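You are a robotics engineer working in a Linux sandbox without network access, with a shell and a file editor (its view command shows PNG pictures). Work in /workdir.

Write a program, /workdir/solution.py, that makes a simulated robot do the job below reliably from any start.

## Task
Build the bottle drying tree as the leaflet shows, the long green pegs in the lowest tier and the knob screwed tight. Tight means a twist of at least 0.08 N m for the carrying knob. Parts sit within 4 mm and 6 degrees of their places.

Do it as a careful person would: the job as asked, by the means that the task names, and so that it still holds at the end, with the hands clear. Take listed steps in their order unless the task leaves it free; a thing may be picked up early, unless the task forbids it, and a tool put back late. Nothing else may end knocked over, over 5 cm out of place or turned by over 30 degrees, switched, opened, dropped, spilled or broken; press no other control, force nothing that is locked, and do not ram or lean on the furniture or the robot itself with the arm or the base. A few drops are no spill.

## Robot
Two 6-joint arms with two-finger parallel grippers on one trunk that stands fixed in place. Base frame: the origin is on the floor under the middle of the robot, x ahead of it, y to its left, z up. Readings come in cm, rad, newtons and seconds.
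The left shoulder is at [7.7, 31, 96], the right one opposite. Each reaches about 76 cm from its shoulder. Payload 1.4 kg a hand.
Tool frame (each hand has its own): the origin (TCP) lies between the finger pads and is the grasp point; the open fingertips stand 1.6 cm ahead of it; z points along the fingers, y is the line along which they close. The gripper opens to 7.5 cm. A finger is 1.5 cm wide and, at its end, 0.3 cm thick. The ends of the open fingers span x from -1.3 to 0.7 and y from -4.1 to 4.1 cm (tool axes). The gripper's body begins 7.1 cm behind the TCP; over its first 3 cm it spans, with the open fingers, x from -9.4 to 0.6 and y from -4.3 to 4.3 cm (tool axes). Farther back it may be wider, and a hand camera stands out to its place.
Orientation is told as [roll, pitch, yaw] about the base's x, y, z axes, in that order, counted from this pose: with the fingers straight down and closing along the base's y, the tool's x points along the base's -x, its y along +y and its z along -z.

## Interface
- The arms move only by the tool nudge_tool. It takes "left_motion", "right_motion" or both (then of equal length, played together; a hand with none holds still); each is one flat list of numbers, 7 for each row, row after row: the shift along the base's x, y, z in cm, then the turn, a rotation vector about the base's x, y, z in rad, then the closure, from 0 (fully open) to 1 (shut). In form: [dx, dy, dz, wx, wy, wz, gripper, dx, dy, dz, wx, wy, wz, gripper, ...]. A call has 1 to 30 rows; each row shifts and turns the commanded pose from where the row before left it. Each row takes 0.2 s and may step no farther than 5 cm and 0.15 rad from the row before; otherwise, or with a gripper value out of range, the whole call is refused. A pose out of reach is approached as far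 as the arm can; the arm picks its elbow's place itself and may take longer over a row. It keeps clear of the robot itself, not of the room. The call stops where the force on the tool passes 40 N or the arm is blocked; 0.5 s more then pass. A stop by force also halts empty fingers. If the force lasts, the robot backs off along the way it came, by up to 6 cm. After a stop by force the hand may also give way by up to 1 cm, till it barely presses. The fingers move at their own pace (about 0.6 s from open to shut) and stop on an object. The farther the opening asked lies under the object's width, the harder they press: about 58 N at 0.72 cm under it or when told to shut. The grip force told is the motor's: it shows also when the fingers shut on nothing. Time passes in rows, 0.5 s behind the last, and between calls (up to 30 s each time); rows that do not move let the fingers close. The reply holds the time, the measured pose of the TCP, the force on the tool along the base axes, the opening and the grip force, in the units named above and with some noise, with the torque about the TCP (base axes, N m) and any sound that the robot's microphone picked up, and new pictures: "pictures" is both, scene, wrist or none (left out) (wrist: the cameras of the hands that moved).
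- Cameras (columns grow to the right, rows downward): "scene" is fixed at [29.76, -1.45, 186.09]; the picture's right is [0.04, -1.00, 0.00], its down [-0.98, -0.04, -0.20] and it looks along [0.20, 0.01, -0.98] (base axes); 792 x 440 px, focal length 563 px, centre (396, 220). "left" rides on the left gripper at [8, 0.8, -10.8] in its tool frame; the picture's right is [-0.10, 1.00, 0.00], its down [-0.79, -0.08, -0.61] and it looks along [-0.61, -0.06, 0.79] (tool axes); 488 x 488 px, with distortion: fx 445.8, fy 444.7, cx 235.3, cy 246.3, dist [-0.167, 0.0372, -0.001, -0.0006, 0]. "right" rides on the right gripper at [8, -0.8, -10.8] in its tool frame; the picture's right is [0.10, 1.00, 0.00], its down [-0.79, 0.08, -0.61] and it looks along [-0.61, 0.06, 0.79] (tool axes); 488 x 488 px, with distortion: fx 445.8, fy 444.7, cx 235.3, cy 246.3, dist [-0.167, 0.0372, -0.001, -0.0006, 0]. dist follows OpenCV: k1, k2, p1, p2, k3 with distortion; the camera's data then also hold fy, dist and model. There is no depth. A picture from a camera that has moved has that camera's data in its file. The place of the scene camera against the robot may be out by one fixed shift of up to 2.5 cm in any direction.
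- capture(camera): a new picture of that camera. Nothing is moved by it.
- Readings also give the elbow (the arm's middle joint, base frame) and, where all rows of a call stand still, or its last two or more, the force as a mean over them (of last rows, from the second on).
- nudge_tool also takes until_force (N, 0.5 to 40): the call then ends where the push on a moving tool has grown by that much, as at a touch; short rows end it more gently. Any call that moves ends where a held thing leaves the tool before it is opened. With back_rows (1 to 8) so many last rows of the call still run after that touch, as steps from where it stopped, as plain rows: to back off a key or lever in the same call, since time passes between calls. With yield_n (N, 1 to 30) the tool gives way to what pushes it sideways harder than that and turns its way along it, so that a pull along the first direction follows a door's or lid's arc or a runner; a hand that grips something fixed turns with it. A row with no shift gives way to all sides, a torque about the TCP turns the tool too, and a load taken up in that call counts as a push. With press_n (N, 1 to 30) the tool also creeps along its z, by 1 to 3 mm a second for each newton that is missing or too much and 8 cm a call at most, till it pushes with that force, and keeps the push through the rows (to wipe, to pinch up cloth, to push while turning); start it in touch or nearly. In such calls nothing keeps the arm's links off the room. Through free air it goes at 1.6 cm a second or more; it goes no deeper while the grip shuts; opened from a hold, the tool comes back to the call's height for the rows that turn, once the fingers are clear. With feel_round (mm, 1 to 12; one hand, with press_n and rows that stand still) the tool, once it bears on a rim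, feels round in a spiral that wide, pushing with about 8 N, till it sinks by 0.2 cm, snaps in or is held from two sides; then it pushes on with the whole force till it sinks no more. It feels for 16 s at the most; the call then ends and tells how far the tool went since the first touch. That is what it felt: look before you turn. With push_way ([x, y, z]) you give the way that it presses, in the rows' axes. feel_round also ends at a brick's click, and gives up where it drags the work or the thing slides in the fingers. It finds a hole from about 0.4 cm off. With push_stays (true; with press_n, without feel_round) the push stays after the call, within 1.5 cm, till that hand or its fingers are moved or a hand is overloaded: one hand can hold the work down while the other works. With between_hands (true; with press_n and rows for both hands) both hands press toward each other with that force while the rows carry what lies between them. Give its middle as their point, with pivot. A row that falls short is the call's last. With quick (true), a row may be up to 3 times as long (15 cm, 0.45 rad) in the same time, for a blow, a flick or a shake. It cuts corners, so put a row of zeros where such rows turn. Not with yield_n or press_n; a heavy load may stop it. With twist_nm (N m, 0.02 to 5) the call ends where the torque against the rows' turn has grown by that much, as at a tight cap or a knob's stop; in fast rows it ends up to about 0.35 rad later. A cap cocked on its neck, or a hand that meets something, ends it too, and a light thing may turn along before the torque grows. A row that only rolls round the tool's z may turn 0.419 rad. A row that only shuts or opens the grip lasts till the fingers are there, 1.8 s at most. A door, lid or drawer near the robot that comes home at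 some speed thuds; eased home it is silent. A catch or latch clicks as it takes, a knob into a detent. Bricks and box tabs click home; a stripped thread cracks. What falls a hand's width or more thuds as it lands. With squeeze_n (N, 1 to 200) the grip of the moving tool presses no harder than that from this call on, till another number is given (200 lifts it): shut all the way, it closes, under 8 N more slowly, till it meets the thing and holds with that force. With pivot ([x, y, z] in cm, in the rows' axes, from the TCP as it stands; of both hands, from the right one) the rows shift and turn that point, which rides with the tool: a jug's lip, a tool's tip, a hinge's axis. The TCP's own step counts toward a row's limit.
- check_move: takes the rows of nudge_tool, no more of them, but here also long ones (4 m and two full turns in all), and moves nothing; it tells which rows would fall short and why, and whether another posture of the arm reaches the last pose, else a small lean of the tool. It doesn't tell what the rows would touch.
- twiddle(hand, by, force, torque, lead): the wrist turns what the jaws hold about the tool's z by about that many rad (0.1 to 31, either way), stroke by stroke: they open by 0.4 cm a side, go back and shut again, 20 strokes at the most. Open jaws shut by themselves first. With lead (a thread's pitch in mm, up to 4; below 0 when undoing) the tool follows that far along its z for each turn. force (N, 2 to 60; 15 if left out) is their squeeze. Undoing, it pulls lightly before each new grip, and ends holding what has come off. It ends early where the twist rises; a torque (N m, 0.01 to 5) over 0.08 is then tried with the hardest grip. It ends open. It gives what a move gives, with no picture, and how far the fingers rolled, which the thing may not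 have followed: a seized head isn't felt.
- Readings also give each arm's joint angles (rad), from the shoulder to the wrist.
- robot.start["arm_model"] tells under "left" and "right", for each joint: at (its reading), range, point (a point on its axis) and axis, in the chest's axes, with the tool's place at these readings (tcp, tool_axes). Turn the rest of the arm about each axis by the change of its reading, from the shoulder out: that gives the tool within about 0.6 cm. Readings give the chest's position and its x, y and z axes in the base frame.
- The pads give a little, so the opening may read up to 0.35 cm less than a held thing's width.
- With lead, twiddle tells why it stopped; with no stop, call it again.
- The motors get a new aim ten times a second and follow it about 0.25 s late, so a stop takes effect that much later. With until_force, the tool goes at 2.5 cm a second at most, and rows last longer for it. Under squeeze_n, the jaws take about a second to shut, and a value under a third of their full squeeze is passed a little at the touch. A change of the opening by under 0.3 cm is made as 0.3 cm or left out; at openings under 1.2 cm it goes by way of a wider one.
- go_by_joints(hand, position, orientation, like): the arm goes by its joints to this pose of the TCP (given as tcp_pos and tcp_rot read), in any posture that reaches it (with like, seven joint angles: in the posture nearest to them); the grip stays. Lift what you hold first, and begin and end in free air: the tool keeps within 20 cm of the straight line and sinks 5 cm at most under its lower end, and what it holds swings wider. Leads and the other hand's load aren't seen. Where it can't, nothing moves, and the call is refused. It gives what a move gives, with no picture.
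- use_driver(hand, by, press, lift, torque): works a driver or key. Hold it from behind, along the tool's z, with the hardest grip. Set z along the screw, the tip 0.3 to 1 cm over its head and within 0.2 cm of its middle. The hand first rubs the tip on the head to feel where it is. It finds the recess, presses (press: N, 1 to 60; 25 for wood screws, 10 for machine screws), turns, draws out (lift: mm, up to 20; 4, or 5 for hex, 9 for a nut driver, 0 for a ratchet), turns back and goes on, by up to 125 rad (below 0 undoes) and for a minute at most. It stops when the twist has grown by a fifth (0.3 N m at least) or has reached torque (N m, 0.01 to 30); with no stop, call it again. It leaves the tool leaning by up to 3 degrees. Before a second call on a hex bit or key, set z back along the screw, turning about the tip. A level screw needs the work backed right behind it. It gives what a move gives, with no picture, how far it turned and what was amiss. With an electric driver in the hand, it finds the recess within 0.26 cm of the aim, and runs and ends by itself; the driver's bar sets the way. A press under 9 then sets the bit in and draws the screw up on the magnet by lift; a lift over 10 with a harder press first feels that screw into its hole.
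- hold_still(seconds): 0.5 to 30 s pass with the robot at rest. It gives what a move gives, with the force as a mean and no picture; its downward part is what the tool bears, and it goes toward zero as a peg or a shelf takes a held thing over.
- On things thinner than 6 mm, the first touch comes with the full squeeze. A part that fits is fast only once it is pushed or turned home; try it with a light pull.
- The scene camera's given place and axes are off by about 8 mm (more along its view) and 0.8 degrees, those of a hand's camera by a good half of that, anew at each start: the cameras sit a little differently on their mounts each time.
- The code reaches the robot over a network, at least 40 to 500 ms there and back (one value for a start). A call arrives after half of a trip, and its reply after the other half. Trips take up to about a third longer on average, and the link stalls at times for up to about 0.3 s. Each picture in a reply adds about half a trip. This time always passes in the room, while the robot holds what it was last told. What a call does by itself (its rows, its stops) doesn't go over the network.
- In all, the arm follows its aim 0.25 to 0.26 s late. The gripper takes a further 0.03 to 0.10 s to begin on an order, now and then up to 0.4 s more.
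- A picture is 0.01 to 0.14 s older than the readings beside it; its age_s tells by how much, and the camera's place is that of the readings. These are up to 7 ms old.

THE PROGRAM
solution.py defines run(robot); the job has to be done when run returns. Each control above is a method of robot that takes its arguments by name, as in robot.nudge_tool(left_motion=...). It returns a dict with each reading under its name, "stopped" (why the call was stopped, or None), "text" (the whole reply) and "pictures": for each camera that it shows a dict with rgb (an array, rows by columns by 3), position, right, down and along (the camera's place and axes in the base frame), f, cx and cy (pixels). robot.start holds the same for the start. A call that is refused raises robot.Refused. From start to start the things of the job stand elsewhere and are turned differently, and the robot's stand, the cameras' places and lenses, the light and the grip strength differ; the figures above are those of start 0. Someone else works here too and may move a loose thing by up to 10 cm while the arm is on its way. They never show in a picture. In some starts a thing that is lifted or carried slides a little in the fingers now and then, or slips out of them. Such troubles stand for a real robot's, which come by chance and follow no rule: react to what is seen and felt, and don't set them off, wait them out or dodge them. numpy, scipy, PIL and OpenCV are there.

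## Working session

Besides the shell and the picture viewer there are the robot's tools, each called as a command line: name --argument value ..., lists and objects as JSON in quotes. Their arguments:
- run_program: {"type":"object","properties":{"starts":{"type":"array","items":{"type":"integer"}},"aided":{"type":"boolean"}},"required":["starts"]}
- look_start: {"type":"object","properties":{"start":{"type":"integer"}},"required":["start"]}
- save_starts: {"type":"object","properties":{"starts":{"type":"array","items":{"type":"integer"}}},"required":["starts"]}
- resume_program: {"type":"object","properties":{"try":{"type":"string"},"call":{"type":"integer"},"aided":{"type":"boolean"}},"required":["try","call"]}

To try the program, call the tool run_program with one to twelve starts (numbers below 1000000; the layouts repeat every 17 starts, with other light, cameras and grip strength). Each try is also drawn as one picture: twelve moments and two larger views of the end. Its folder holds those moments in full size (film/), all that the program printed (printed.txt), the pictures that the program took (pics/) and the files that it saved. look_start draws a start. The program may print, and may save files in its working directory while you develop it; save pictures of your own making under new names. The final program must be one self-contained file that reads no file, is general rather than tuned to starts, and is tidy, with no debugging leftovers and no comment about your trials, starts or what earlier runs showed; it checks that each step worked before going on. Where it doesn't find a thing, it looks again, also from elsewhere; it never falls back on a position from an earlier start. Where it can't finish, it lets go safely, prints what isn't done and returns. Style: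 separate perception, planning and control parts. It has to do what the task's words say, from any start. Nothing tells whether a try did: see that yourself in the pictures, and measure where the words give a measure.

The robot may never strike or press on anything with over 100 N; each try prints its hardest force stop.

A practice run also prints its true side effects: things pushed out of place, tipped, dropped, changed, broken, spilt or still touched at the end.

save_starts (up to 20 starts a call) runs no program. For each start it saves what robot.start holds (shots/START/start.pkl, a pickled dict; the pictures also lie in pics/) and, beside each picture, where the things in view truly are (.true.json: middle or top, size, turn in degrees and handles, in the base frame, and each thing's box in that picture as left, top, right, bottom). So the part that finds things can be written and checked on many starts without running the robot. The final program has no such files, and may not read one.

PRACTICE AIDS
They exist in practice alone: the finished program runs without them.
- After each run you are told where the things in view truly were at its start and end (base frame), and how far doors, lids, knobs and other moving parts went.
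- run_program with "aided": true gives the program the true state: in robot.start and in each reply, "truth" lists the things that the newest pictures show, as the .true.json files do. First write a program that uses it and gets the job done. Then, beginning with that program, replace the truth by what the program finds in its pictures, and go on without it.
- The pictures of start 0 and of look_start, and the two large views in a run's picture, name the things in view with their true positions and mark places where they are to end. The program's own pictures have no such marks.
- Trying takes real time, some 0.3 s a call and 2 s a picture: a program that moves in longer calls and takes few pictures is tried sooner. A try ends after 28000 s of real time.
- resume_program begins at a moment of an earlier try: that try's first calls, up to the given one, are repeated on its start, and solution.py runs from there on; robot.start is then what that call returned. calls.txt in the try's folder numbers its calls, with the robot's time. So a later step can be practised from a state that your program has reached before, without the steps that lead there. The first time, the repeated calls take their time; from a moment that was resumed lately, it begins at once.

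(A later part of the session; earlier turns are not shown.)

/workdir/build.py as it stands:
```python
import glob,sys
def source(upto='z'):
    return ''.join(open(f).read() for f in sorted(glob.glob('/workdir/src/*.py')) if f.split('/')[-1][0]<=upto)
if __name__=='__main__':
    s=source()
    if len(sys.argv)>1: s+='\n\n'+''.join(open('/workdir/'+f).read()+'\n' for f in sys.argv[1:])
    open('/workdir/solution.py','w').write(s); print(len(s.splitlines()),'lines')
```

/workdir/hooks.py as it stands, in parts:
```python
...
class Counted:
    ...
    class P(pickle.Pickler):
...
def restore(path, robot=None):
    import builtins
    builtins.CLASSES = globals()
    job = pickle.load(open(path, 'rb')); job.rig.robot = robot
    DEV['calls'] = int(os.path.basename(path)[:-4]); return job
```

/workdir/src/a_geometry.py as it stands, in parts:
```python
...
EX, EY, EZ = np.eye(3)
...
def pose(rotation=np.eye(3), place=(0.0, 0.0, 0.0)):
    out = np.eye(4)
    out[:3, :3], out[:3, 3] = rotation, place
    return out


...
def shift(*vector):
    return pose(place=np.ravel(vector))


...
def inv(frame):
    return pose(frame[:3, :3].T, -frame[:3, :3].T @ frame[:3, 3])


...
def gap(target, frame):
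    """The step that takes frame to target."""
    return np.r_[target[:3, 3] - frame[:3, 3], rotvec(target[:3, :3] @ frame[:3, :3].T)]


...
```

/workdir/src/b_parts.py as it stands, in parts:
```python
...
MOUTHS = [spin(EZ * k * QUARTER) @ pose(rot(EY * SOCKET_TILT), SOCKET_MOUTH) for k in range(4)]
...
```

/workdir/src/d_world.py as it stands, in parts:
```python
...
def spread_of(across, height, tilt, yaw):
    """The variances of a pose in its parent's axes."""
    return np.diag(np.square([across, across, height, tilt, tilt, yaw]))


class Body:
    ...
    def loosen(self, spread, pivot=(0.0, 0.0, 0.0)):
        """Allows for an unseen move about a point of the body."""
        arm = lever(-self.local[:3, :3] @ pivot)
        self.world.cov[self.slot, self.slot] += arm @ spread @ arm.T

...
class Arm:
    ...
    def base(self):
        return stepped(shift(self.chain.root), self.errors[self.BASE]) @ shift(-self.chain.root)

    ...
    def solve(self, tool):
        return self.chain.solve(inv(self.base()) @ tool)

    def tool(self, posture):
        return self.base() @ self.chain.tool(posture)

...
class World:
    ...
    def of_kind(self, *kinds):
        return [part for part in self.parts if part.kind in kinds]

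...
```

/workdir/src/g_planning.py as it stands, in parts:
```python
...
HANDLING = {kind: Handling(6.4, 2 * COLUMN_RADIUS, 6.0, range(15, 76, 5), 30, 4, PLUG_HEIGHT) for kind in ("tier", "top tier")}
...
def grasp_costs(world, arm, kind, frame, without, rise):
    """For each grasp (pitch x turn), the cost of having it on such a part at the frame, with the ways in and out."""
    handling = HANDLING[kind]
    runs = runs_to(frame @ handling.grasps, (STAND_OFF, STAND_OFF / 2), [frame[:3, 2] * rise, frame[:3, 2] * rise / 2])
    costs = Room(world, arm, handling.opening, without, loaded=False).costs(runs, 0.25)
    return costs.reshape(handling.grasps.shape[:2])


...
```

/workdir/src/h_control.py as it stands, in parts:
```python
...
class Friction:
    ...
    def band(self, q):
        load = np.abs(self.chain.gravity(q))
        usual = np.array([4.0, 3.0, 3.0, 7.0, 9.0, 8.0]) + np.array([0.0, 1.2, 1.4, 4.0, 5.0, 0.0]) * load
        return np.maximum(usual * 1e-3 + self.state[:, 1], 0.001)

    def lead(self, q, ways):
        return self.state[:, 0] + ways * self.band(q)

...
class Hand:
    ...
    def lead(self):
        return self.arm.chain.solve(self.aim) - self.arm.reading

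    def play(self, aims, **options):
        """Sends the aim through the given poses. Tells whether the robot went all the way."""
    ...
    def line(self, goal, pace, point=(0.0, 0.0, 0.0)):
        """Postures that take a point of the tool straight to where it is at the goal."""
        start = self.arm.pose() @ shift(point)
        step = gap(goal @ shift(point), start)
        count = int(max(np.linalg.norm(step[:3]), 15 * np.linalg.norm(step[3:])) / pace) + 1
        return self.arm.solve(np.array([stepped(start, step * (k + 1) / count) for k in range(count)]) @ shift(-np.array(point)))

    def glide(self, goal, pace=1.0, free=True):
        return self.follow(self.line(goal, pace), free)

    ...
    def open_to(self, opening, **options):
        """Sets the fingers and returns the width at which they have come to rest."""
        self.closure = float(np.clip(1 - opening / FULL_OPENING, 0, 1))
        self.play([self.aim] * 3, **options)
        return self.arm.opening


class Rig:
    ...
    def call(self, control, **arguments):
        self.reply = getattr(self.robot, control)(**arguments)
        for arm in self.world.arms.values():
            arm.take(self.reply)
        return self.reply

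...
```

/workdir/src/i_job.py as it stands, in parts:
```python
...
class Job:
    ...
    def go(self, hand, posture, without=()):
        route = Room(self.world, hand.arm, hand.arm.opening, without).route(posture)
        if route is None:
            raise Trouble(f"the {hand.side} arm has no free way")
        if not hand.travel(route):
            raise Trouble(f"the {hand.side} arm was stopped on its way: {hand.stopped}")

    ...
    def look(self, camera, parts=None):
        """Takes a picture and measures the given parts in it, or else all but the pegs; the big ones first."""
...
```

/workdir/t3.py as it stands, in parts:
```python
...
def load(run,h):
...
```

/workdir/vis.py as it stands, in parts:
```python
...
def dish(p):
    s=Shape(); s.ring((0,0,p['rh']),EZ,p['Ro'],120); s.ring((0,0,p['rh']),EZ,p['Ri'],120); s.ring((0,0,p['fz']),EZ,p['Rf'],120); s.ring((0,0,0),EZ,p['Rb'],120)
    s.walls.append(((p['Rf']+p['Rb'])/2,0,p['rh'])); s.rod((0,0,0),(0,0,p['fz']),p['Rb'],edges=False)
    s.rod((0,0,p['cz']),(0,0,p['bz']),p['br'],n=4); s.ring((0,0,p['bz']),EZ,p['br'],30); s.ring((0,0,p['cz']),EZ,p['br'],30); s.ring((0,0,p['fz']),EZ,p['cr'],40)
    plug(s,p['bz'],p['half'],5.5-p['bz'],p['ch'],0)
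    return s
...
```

```bash
cd /workdir && cat > x3.py <<'E'
def run(robot):
    robot = Counted(robot); job = restore('/workdir/runs/007_start11/ck/146.pkl', robot)
    hand = job.hands['left']; arm = hand.arm; D = []
    hand.glide(arm.pose() @ shift(-EZ * 5), 1.5)
    q = arm.chain.solve(hand.aim); rng = np.random.default_rng(0)
    def step(d, rows=2):
        nonlocal q
        q = q + d; hand.play([arm.chain.tool(q)] * rows); D.append((q.copy(), arm.reading.copy(), job.rig.reply['time_s']))
    for k in range(22): step(np.full(6, 0.002))
    for k in range(4): step(np.zeros(6))
    for k in range(30): step(np.full(6, -0.002))
    for k in range(10): step(np.full(6, 0.006))
    for k in range(10): step(np.full(6, -0.006))
    c = q + 0.015
    for k in range(70):
        step(c + rng.choice([-1, 1], 6) * (hand.friction.band(q) * 1.1 + rng.uniform(0, 0.006, 6)) - q if k % 2 == 0 else np.sign(q - c) * rng.uniform(0, 0.005, 6))
    pickle.dump(D, open('stair.pkl', 'wb'))
E
python3 build.py hooks.py x3.py
```

```text
1575 lines
```

resume_program --try "007_start11" --call 146 --aided true

```text
start 11: the program ran to its end; ended at 466 s after 147 calls; force stops 0; side effects: none; picture: runs/008_start11/film.png
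truly, at the start (base frame, cm): drip dish middle [48.7, 2.3, 76.7], turned 1.0 degrees; tree tier middle [67.5, 23.6, 78.7], turned -88.0 degrees; long bottle peg middle [53.6, -33.5, 81.3], turned -97.0 degrees; long bottle peg middle [54.2, -28.9, 81.3], turned -97.0 degrees; long bottle peg middle [44.7, 32.3, 81.3], turned -89.0 degrees; long bottle peg middle [44.9, 27.7, 81.3], turned -89.0 degrees; tree tier middle [56.1, 39.8, 78.7], turned 18.0 degrees; short bottle peg middle [48.8, -32.9, 79.5], turned -97.0 degrees; short bottle peg middle [49.4, -28.3, 79.5], turned -97.0 degrees; short bottle peg middle [49.9, -23.8, 79.5], turned -97.0 degrees; short bottle peg middle [54.7, -24.3, 79.5], turned -97.0 degrees; top tier middle [61.2, -45.8, 78.4], turned -9.0 degrees; short bottle peg middle [40.2, 22.9, 79.5], turned -89.0 degrees; short bottle peg middle [40.1, 27.5, 79.5], turned -89.0 degrees; short bottle peg middle [39.9, 32.1, 79.5], turned -89.0 degrees; short bottle peg middle [45.0, 23.1, 79.5], turned -89.0 degrees
truly, at the end (base frame, cm): drip dish middle [49.9, 2.1, 76.7], turned 1.0 degrees; tree tier middle [67.5, 23.6, 78.7], turned -88.0 degrees; long bottle peg middle [53.6, -33.5, 81.3], turned -97.0 degrees; long bottle peg middle [54.2, -28.9, 81.3], turned -97.0 degrees; long bottle peg middle [44.7, 32.3, 81.3], turned -89.0 degrees; long bottle peg middle [42.9, 1.9, 84.1], turned -89.0 degrees; tree tier middle [49.9, 2.1, 82.2], turned 1.0 degrees; short bottle peg middle [48.8, -32.9, 79.5], turned -97.0 degrees; short bottle peg middle [49.4, -28.3, 79.5], turned -97.0 degrees; short bottle peg middle [49.9, -23.8, 79.5], turned -97.0 degrees; short bottle peg middle [54.7, -24.3, 79.5], turned -97.0 degrees; top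 tier middle [61.2, -45.8, 78.4], turned -9.0 degrees; short bottle peg middle [40.1, 22.9, 79.5], turned -89.0 degrees; short bottle peg middle [40.0, 27.5, 79.5], turned -89.0 degrees; short bottle peg middle [39.9, 32.1, 79.5], turned -89.0 degrees; short bottle peg middle [44.9, 23.1, 79.5], turned -89.0 degrees
```

```bash
cd /workdir && cat > t17.py <<'E'
import pickle,numpy as np,cv2,sys
D=pickle.load(open(sys.argv[1],'rb')); C=np.array([d[0] for d in D]); Q=np.array([d[1] for d in D]); c0=C[0].copy(); C=(C-c0)*1000; Q=(Q-c0)*1000
try:
    import matplotlib; matplotlib.use('Agg'); import matplotlib.pyplot as P
    f,a=P.subplots(6,1,figsize=(15,12),dpi=90)
    for j in range(6): a[j].plot(C[:,j],'.-',lw=.5); a[j].plot(Q[:,j],'.-',lw=.5); a[j].grid()
    P.tight_layout(); P.savefig('v/a.png')
except ImportError:
    im=np.full((6*190,len(C)*9+20,3),255,np.uint8)
    for j in range(6):
        for y in range(-30,60,10): cv2.line(im,(0,int(j*190+125-y*2)),(2000,int(j*190+125-y*2)),(225,225,225) if y else (170,170,170))
        for X,col in ((C,(200,100,0)),(Q,(0,0,220))):
            p=np.c_[np.arange(len(C))*9+10,j*190+125-X[:,j]*2].astype(np.int32); cv2.polylines(im,[p],False,col,1,cv2.LINE_AA)
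            for q in p: cv2.circle(im,tuple(q),2,col,-1)
    cv2.imwrite('v/a.png',im)
E
python3 t17.py runs/008_start11/stair.pkl
```

```text
(no output)
```

View /workdir/v/a.png

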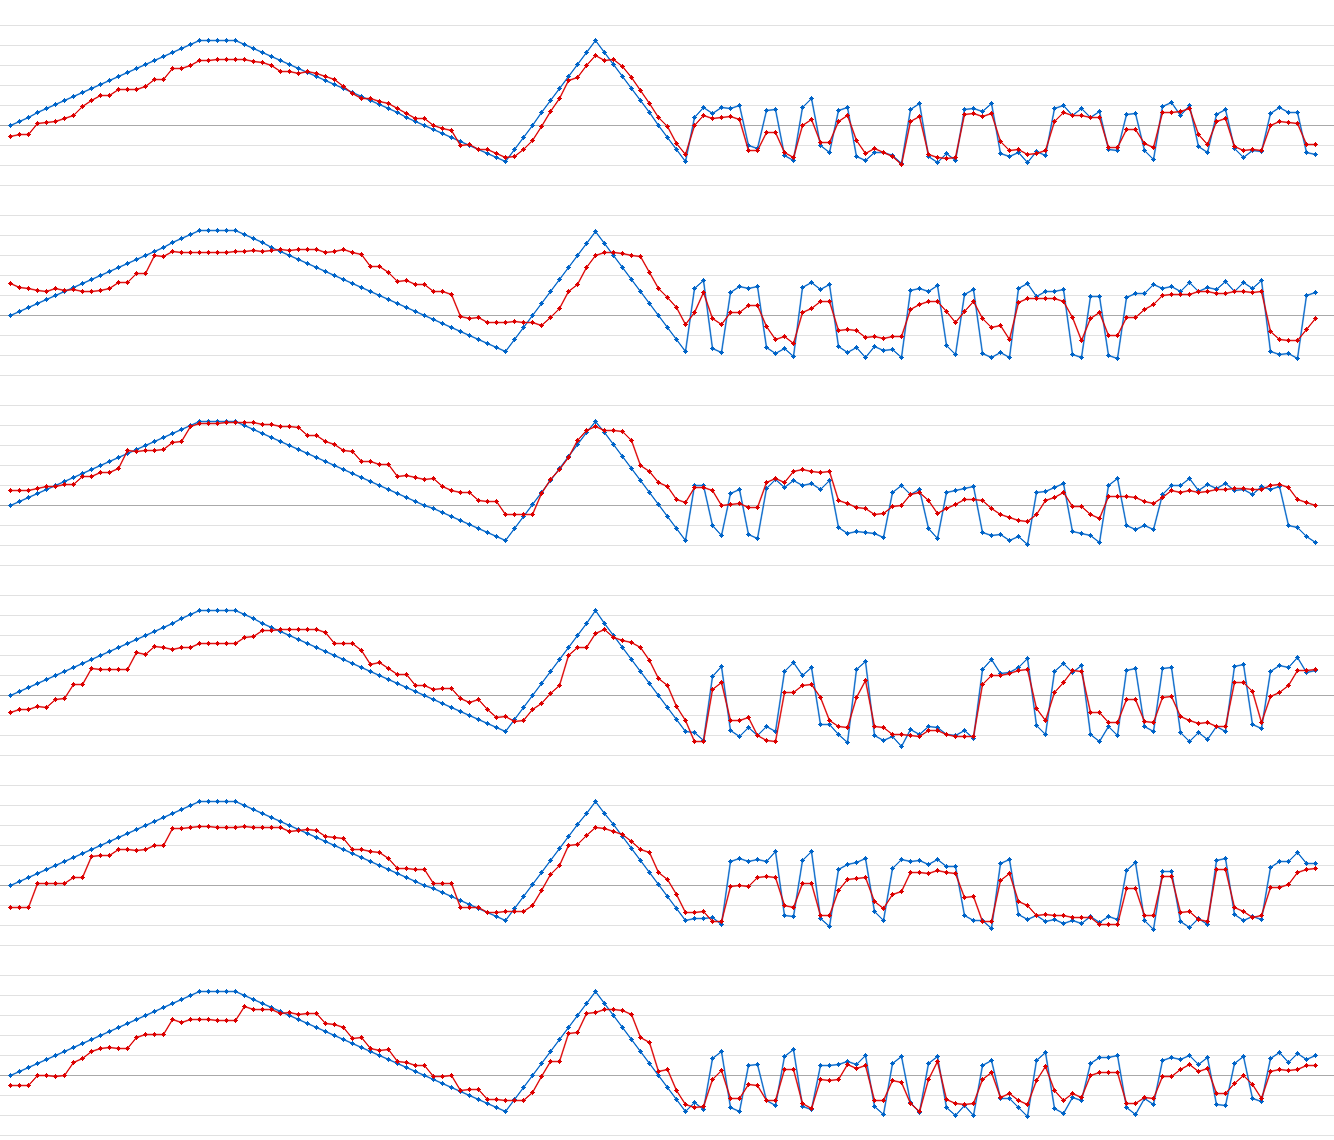

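```bash
cd /workdir && cat > x3.py <<'E'
def run(robot):
    robot = Counted(robot); job = restore('/workdir/runs/007_start11/ck/146.pkl', robot)
    hand = job.hands['left']; arm = hand.arm
    hand.glide(arm.pose() @ shift(-EZ * 6), 1.5)
    c = arm.chain.solve(hand.aim); rng = np.random.default_rng(0); S = np.array([1, 1, -1, -1, 1, 1.]); W = np.array([0.6, 1.2, 1, 1, 1, 1])
    P = dict(A=[-28, -28, -28, 0], B=[-30, -30, -30, -20, -10, 0], C=[-30, -30, -30, -25, -20, -15, -10, -5, 0], C2=[-40, -40, -40, -28, -18, -10, -4, -1, 0],
             D=[30, -26, 22, -18, 15, -12, 9, -6, 3, 0], E=[24, 24, -20, -20, 16, 16, -13, -13, 10, 10, -7, -7, 4, 4, 0],
             F=[20, -20, 18, -18, 16, -16, 14, -14, 12, -12, 10, -10, 8, -8, 6, -6, 4, -4, 2, 0], G=[12, -12, 12, -12, 12, -12, 6, 0], H=[18, -18, 18, -18, 18, -18, 9, 0])
    for k, p in P.items():
        E = []; T = []
        for n in range(10):
            q = c + rng.uniform(-0.008, 0.008, 6)
            hand.play(arm.chain.tool(q + np.array(p + [0])[:, None] * 1e-3 * S * W)); E.append(1000 * (q - arm.reading)); T.append(gap(arm.chain.tool(arm.reading) @ shift(EZ * 9), arm.chain.tool(q) @ shift(EZ * 9))[:3] @ arm.pose()[:3, :3] * 10)
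        print(k, 'mean', np.mean(E, 0), 'sd', np.std(E, 0), 'tip sd', np.std(T, 0))
E
python3 build.py hooks.py x3.py
```

```text
1572 lines
```

resume_program --try "007_start11" --call 146 --aided true

```text
start 11: the program ran to its end; ended at 563 s after 91 calls; force stops 0; side effects: none; picture: runs/009_start11/film.png
truly, at the start (base frame, cm): drip dish middle [48.7, 2.3, 76.7], turned 1.0 degrees; tree tier middle [67.5, 23.6, 78.7], turned -88.0 degrees; long bottle peg middle [53.6, -33.5, 81.3], turned -97.0 degrees; long bottle peg middle [54.2, -28.9, 81.3], turned -97.0 degrees; long bottle peg middle [44.7, 32.3, 81.3], turned -89.0 degrees; long bottle peg middle [44.9, 27.7, 81.3], turned -89.0 degrees; tree tier middle [56.1, 39.8, 78.7], turned 18.0 degrees; short bottle peg middle [48.8, -32.9, 79.5], turned -97.0 degrees; short bottle peg middle [49.4, -28.3, 79.5], turned -97.0 degrees; short bottle peg middle [49.9, -23.8, 79.5], turned -97.0 degrees; short bottle peg middle [54.7, -24.3, 79.5], turned -97.0 degrees; top tier middle [61.2, -45.8, 78.4], turned -9.0 degrees; short bottle peg middle [40.2, 22.9, 79.5], turned -89.0 degrees; short bottle peg middle [40.1, 27.5, 79.5], turned -89.0 degrees; short bottle peg middle [39.9, 32.1, 79.5], turned -89.0 degrees; short bottle peg middle [45.0, 23.1, 79.5], turned -89.0 degrees
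truly, at the end (base frame, cm): drip dish middle [49.9, 2.1, 76.7], turned 1.0 degrees; tree tier middle [67.5, 23.6, 78.7], turned -88.0 degrees; long bottle peg middle [53.6, -33.5, 81.3], turned -97.0 degrees; long bottle peg middle [54.2, -28.9, 81.3], turned -97.0 degrees; long bottle peg middle [44.7, 32.3, 81.3], turned -89.0 degrees; long bottle peg middle [42.9, 1.9, 84.1], turned -89.0 degrees; tree tier middle [49.9, 2.1, 82.2], turned 1.0 degrees; short bottle peg middle [48.8, -32.9, 79.5], turned -97.0 degrees; short bottle peg middle [49.4, -28.3, 79.5], turned -97.0 degrees; short bottle peg middle [49.9, -23.8, 79.5], turned -97.0 degrees; short bottle peg middle [54.7, -24.3, 79.5], turned -97.0 degrees; top tier middle [61.2, -45.8, 78.4], turned -9.0 degrees; short bottle peg middle [40.1, 22.9, 79.5], turned -89.0 degrees; short bottle peg middle [40.0, 27.5, 79.5], turned -89.0 degrees; short bottle peg middle [39.9, 32.1, 79.5], turned -89.0 degrees; short bottle peg middle [44.9, 23.1, 79.5], turned -89.0 degrees
A mean [  5.24   8.17 -14.19  -9.77   9.04   6.02] sd [1.93 1.93 3.12 1.74 2.27 2.08] tip sd [0.92 0.74 0.36]
B mean [  8.82   7.02 -15.79  -6.92  12.5   10.77] sd [1.91 2.36 2.71 2.99 1.97 2.76] tip sd [0.81 0.7  0.41]
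C mean [  6.81   8.4  -17.82  -4.35  13.18  10.44] sd [1.6  2.22 2.03 3.46 2.75 2.68] tip sd [0.98 0.55 0.47]
C2 mean [  5.19   7.2  -18.58  -2.79  13.19  10.74] sd [1.62 2.44 3.28 4.43 2.97 2.11] tip sd [0.67 0.37 0.39]
D mean [-2.46 -4.02 -7.54  6.3  -0.59  0.92] sd [0.99 2.56 3.32 3.27 2.4  2.87] tip sd [1.1  0.81 0.51]
E mean [-2.58 -3.39 -6.44  3.18 -1.34 -0.75] sd [1.6  1.57 2.67 3.85 1.71 2.58] tip sd [1.41 0.65 0.52]
F mean [-2.34 -2.79 -6.42  1.96 -0.84  0.19] sd [1.38 1.35 1.84 2.82 2.31 2.11] tip sd [0.71 1.   0.38]
G mean [ -2.06  -0.72 -10.03   3.61   0.29   0.38] sd [1.46 2.35 4.05 2.48 2.75 2.26] tip sd [1.35 0.59 0.46]
H mean [-3.07 -1.25 -7.85  0.02  0.06 -1.27] sd [1.62 2.37 2.34 2.43 1.52 2.48] tip sd [0.68 0.64 0.41]
```

```bash
cd /workdir && cat > x3.py <<'E'
def off(job, part, base, seat):
    g = inv(base.pose() @ seat) @ part.pose(); a = g[:3, 2]
    return f"xyz_mm {np.round(g[:3,3]*10,1)} tilt {np.round(np.degrees(a[:2]),1)}"
def run(robot):
    robot = Counted(robot); job = restore('/workdir/runs/007_start11/ck/146.pkl', robot); w = job.world
    L, R = job.hands['left'], job.hands['right']; dish = w.of_kind('dish')[0]
    tier = [p for p in w.parts if p.parent is dish][0]; peg = [p for p in w.parts if p.parent is tier][0]; seat = MOUTHS[2] @ shift(-EZ * 2.8)
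    if np.linalg.norm((inv(seat) @ peg.local)[:3, 3]) > 1: seat = min((m @ shift(-EZ * 2.8) for m in MOUTHS), key=lambda s: np.linalg.norm((inv(s) @ peg.local)[:3, 3]))
    L.glide(L.arm.pose() @ shift(EZ * 8), 1.0); print(L.open_to(0))
    c = grasp_costs(w, R.arm, 'tier', tier.pose(), [tier], 0.0); g = HANDLING['tier'].grasps[np.unravel_index(c.argmin(), c.shape)]; print(c.min())
    R.open_to(6); job.go(R, R.arm.solve(tier.pose() @ g @ shift(-EZ * 8))); job.look('right', [dish, tier, peg]); print(off(job, peg, tier, seat))
    R.glide(tier.pose() @ g, 1.0); print(R.open_to(0))
    axis = peg.pose()[:3, 2]
    for n in (4, 8, 14, 20, 28, 35):
        r = job.rig.call('nudge_tool', left_motion=[0, 0, 0, 0, 0, 0, 1.0] * 25, press_n=n, push_way=[float(x) for x in -axis])
        print(n, r['stopped'], r['left_force'], r.get('left_mean force'), r['right_force'], L.arm.pose()[:3, 3], R.arm.pose()[:3, 3], [l for l in r['text'].split('\n') if not l.startswith(('left', 'right', 'chest', 'time'))])
        dish.loosen(spread_of(0.6, 0.05, 0.02, 0.04)); peg.loosen(np.diag([.04] * 3 + [1e-4] * 3)); job.look('right', [dish, tier, peg]); job.look('left', [dish, tier, peg]); print(off(job, peg, tier, seat))
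    L.aim = L.arm.chain.tool(L.arm.reading); L.open_to(3); R.open_to(6); L.glide(L.arm.pose() @ shift(-EZ * 8), 1.0); print(L.lead() * 1000); R.glide(R.arm.pose() @ shift(-EZ * 8), 1.0)
    dish.loosen(spread_of(0.6, 0.0, 0.0, 0.04)); job.look('right', [dish, tier, peg]); job.look('left', [dish, tier, peg]); print(off(job, peg, tier, seat))
E
python3 build.py hooks.py x3.py
```

```text
1577 lines
```

resume_program --try "007_start11" --call 146 --aided true

```text
start 11: the program crashed; ended at 354 s after 24 calls; force stops 0; side effects: bt peg03 is still touched; bt tier1 is still touched; picture: runs/010_start11/film.png
truly, at the start (base frame, cm): drip dish middle [48.7, 2.3, 76.7], turned 1.0 degrees; tree tier middle [67.5, 23.6, 78.7], turned -88.0 degrees; long bottle peg middle [53.6, -33.5, 81.3], turned -97.0 degrees; long bottle peg middle [54.2, -28.9, 81.3], turned -97.0 degrees; long bottle peg middle [44.7, 32.3, 81.3], turned -89.0 degrees; long bottle peg middle [44.9, 27.7, 81.3], turned -89.0 degrees; tree tier middle [56.1, 39.8, 78.7], turned 18.0 degrees; short bottle peg middle [48.8, -32.9, 79.5], turned -97.0 degrees; short bottle peg middle [49.4, -28.3, 79.5], turned -97.0 degrees; short bottle peg middle [49.9, -23.8, 79.5], turned -97.0 degrees; short bottle peg middle [54.7, -24.3, 79.5], turned -97.0 degrees; top tier middle [61.2, -45.8, 78.4], turned -9.0 degrees; short bottle peg middle [40.2, 22.9, 79.5], turned -89.0 degrees; short bottle peg middle [40.1, 27.5, 79.5], turned -89.0 degrees; short bottle peg middle [39.9, 32.1, 79.5], turned -89.0 degrees; short bottle peg middle [45.0, 23.1, 79.5], turned -89.0 degrees
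truly, at the end (base frame, cm): drip dish middle [55.6, -0.1, 77.0], turned -2.0 degrees; tree tier middle [67.5, 23.6, 78.7], turned -88.0 degrees; long bottle peg middle [53.6, -33.5, 81.3], turned -97.0 degrees; long bottle peg middle [54.2, -28.9, 81.3], turned -97.0 degrees; long bottle peg middle [44.7, 32.3, 81.3], turned -89.0 degrees; long bottle peg middle [48.3, 0.2, 84.0], turned -90.0 degrees; tree tier middle [55.4, 0.0, 82.6], turned -2.0 degrees; short bottle peg middle [48.8, -32.9, 79.5], turned -97.0 degrees; short bottle peg middle [49.4, -28.3, 79.5], turned -97.0 degrees; short bottle peg middle [49.9, -23.8, 79.5], turned -97.0 degrees; short bottle peg middle [54.7, -24.3, 79.5], turned -97.0 degrees; top tier middle [61.2, -45.8, 78.4], turned -9.0 degrees; short bottle peg middle [40.1, 22.9, 79.5], turned -89.0 degrees; short bottle peg middle [40.0, 27.5, 79.5], turned -89.0 degrees; short bottle peg middle [39.9, 32.1, 79.5], turned -89.0 degrees; short bottle peg middle [44.9, 23.1, 79.5], turned -89.0 degrees
1.08
0.5245086264523888
xyz_mm [-0.4 -0.4  3.5] tilt [ 1.5 -0.1]
3.69
4 None [-5.1, 1.5, 3.4] [-5.2, 2.24, 3.74] [-1.1, -2.9, 0.5] [41.23  1.4  86.68] [50.77  1.19 83.82] []
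xyz_mm [ 0.3 -0.4  3.7] tilt [ 0.8 -0.7]
8 None [-8.7, 2.1, 7.5] [-7.67, 2.58, 6.58] [1.6, -2.1, -0.5] [41.77  1.1  86.52] [51.52  0.91 83.85] []
xyz_mm [ 1.5 -1.6  4.4] tilt [ 1.1 -0.4]
14 None [-11.0, 4.0, 10.6] [-11.47, 3.29, 10.47] [3.6, -3.4, -0.2] [42.82  0.64 86.36] [52.61  0.41 83.83] []
xyz_mm [ 1.7 -2.6  5. ] tilt [ 2.  -0.2]
20 None [-15.7, 5.3, 15.8] [-15.15, 4.52, 15.18] [7.0, -3.8, 0.5] [43.92  0.3  86.28] [53.63  0.02 83.83] []
xyz_mm [ 1.7 -3.1  4.3] tilt [2.3 0.3]
28 None [-20.6, 7.5, 20.9] [-20.01, 6.71, 20.35] [9.6, -5.3, -3.5] [45.61 -0.19 86.2 ] [55.16 -0.61 83.96] []
xyz_mm [ 2.  -3.3  3.9] tilt [2.1 0.4]
Traceback (most recent call last):
  File "solution.py", line 1572, in run
    r = job.rig.call('nudge_tool', left_motion=[0, 0, 0, 0, 0, 0, 1.0] * 25, press_n=n, push_way=[float(x) for x in -axis])
  File "solution.py", line 1373, in call
    self.reply = getattr(self.robot, control)(**arguments)
                 ~~~~~~~~~~~~~~~~~~~~~~~~~~~~^^^^^^^^^^^^^
  File "solution.py", line 1511, in g
    r = f(**kw)
Refused: 35 is not a number from 1 to 30
```

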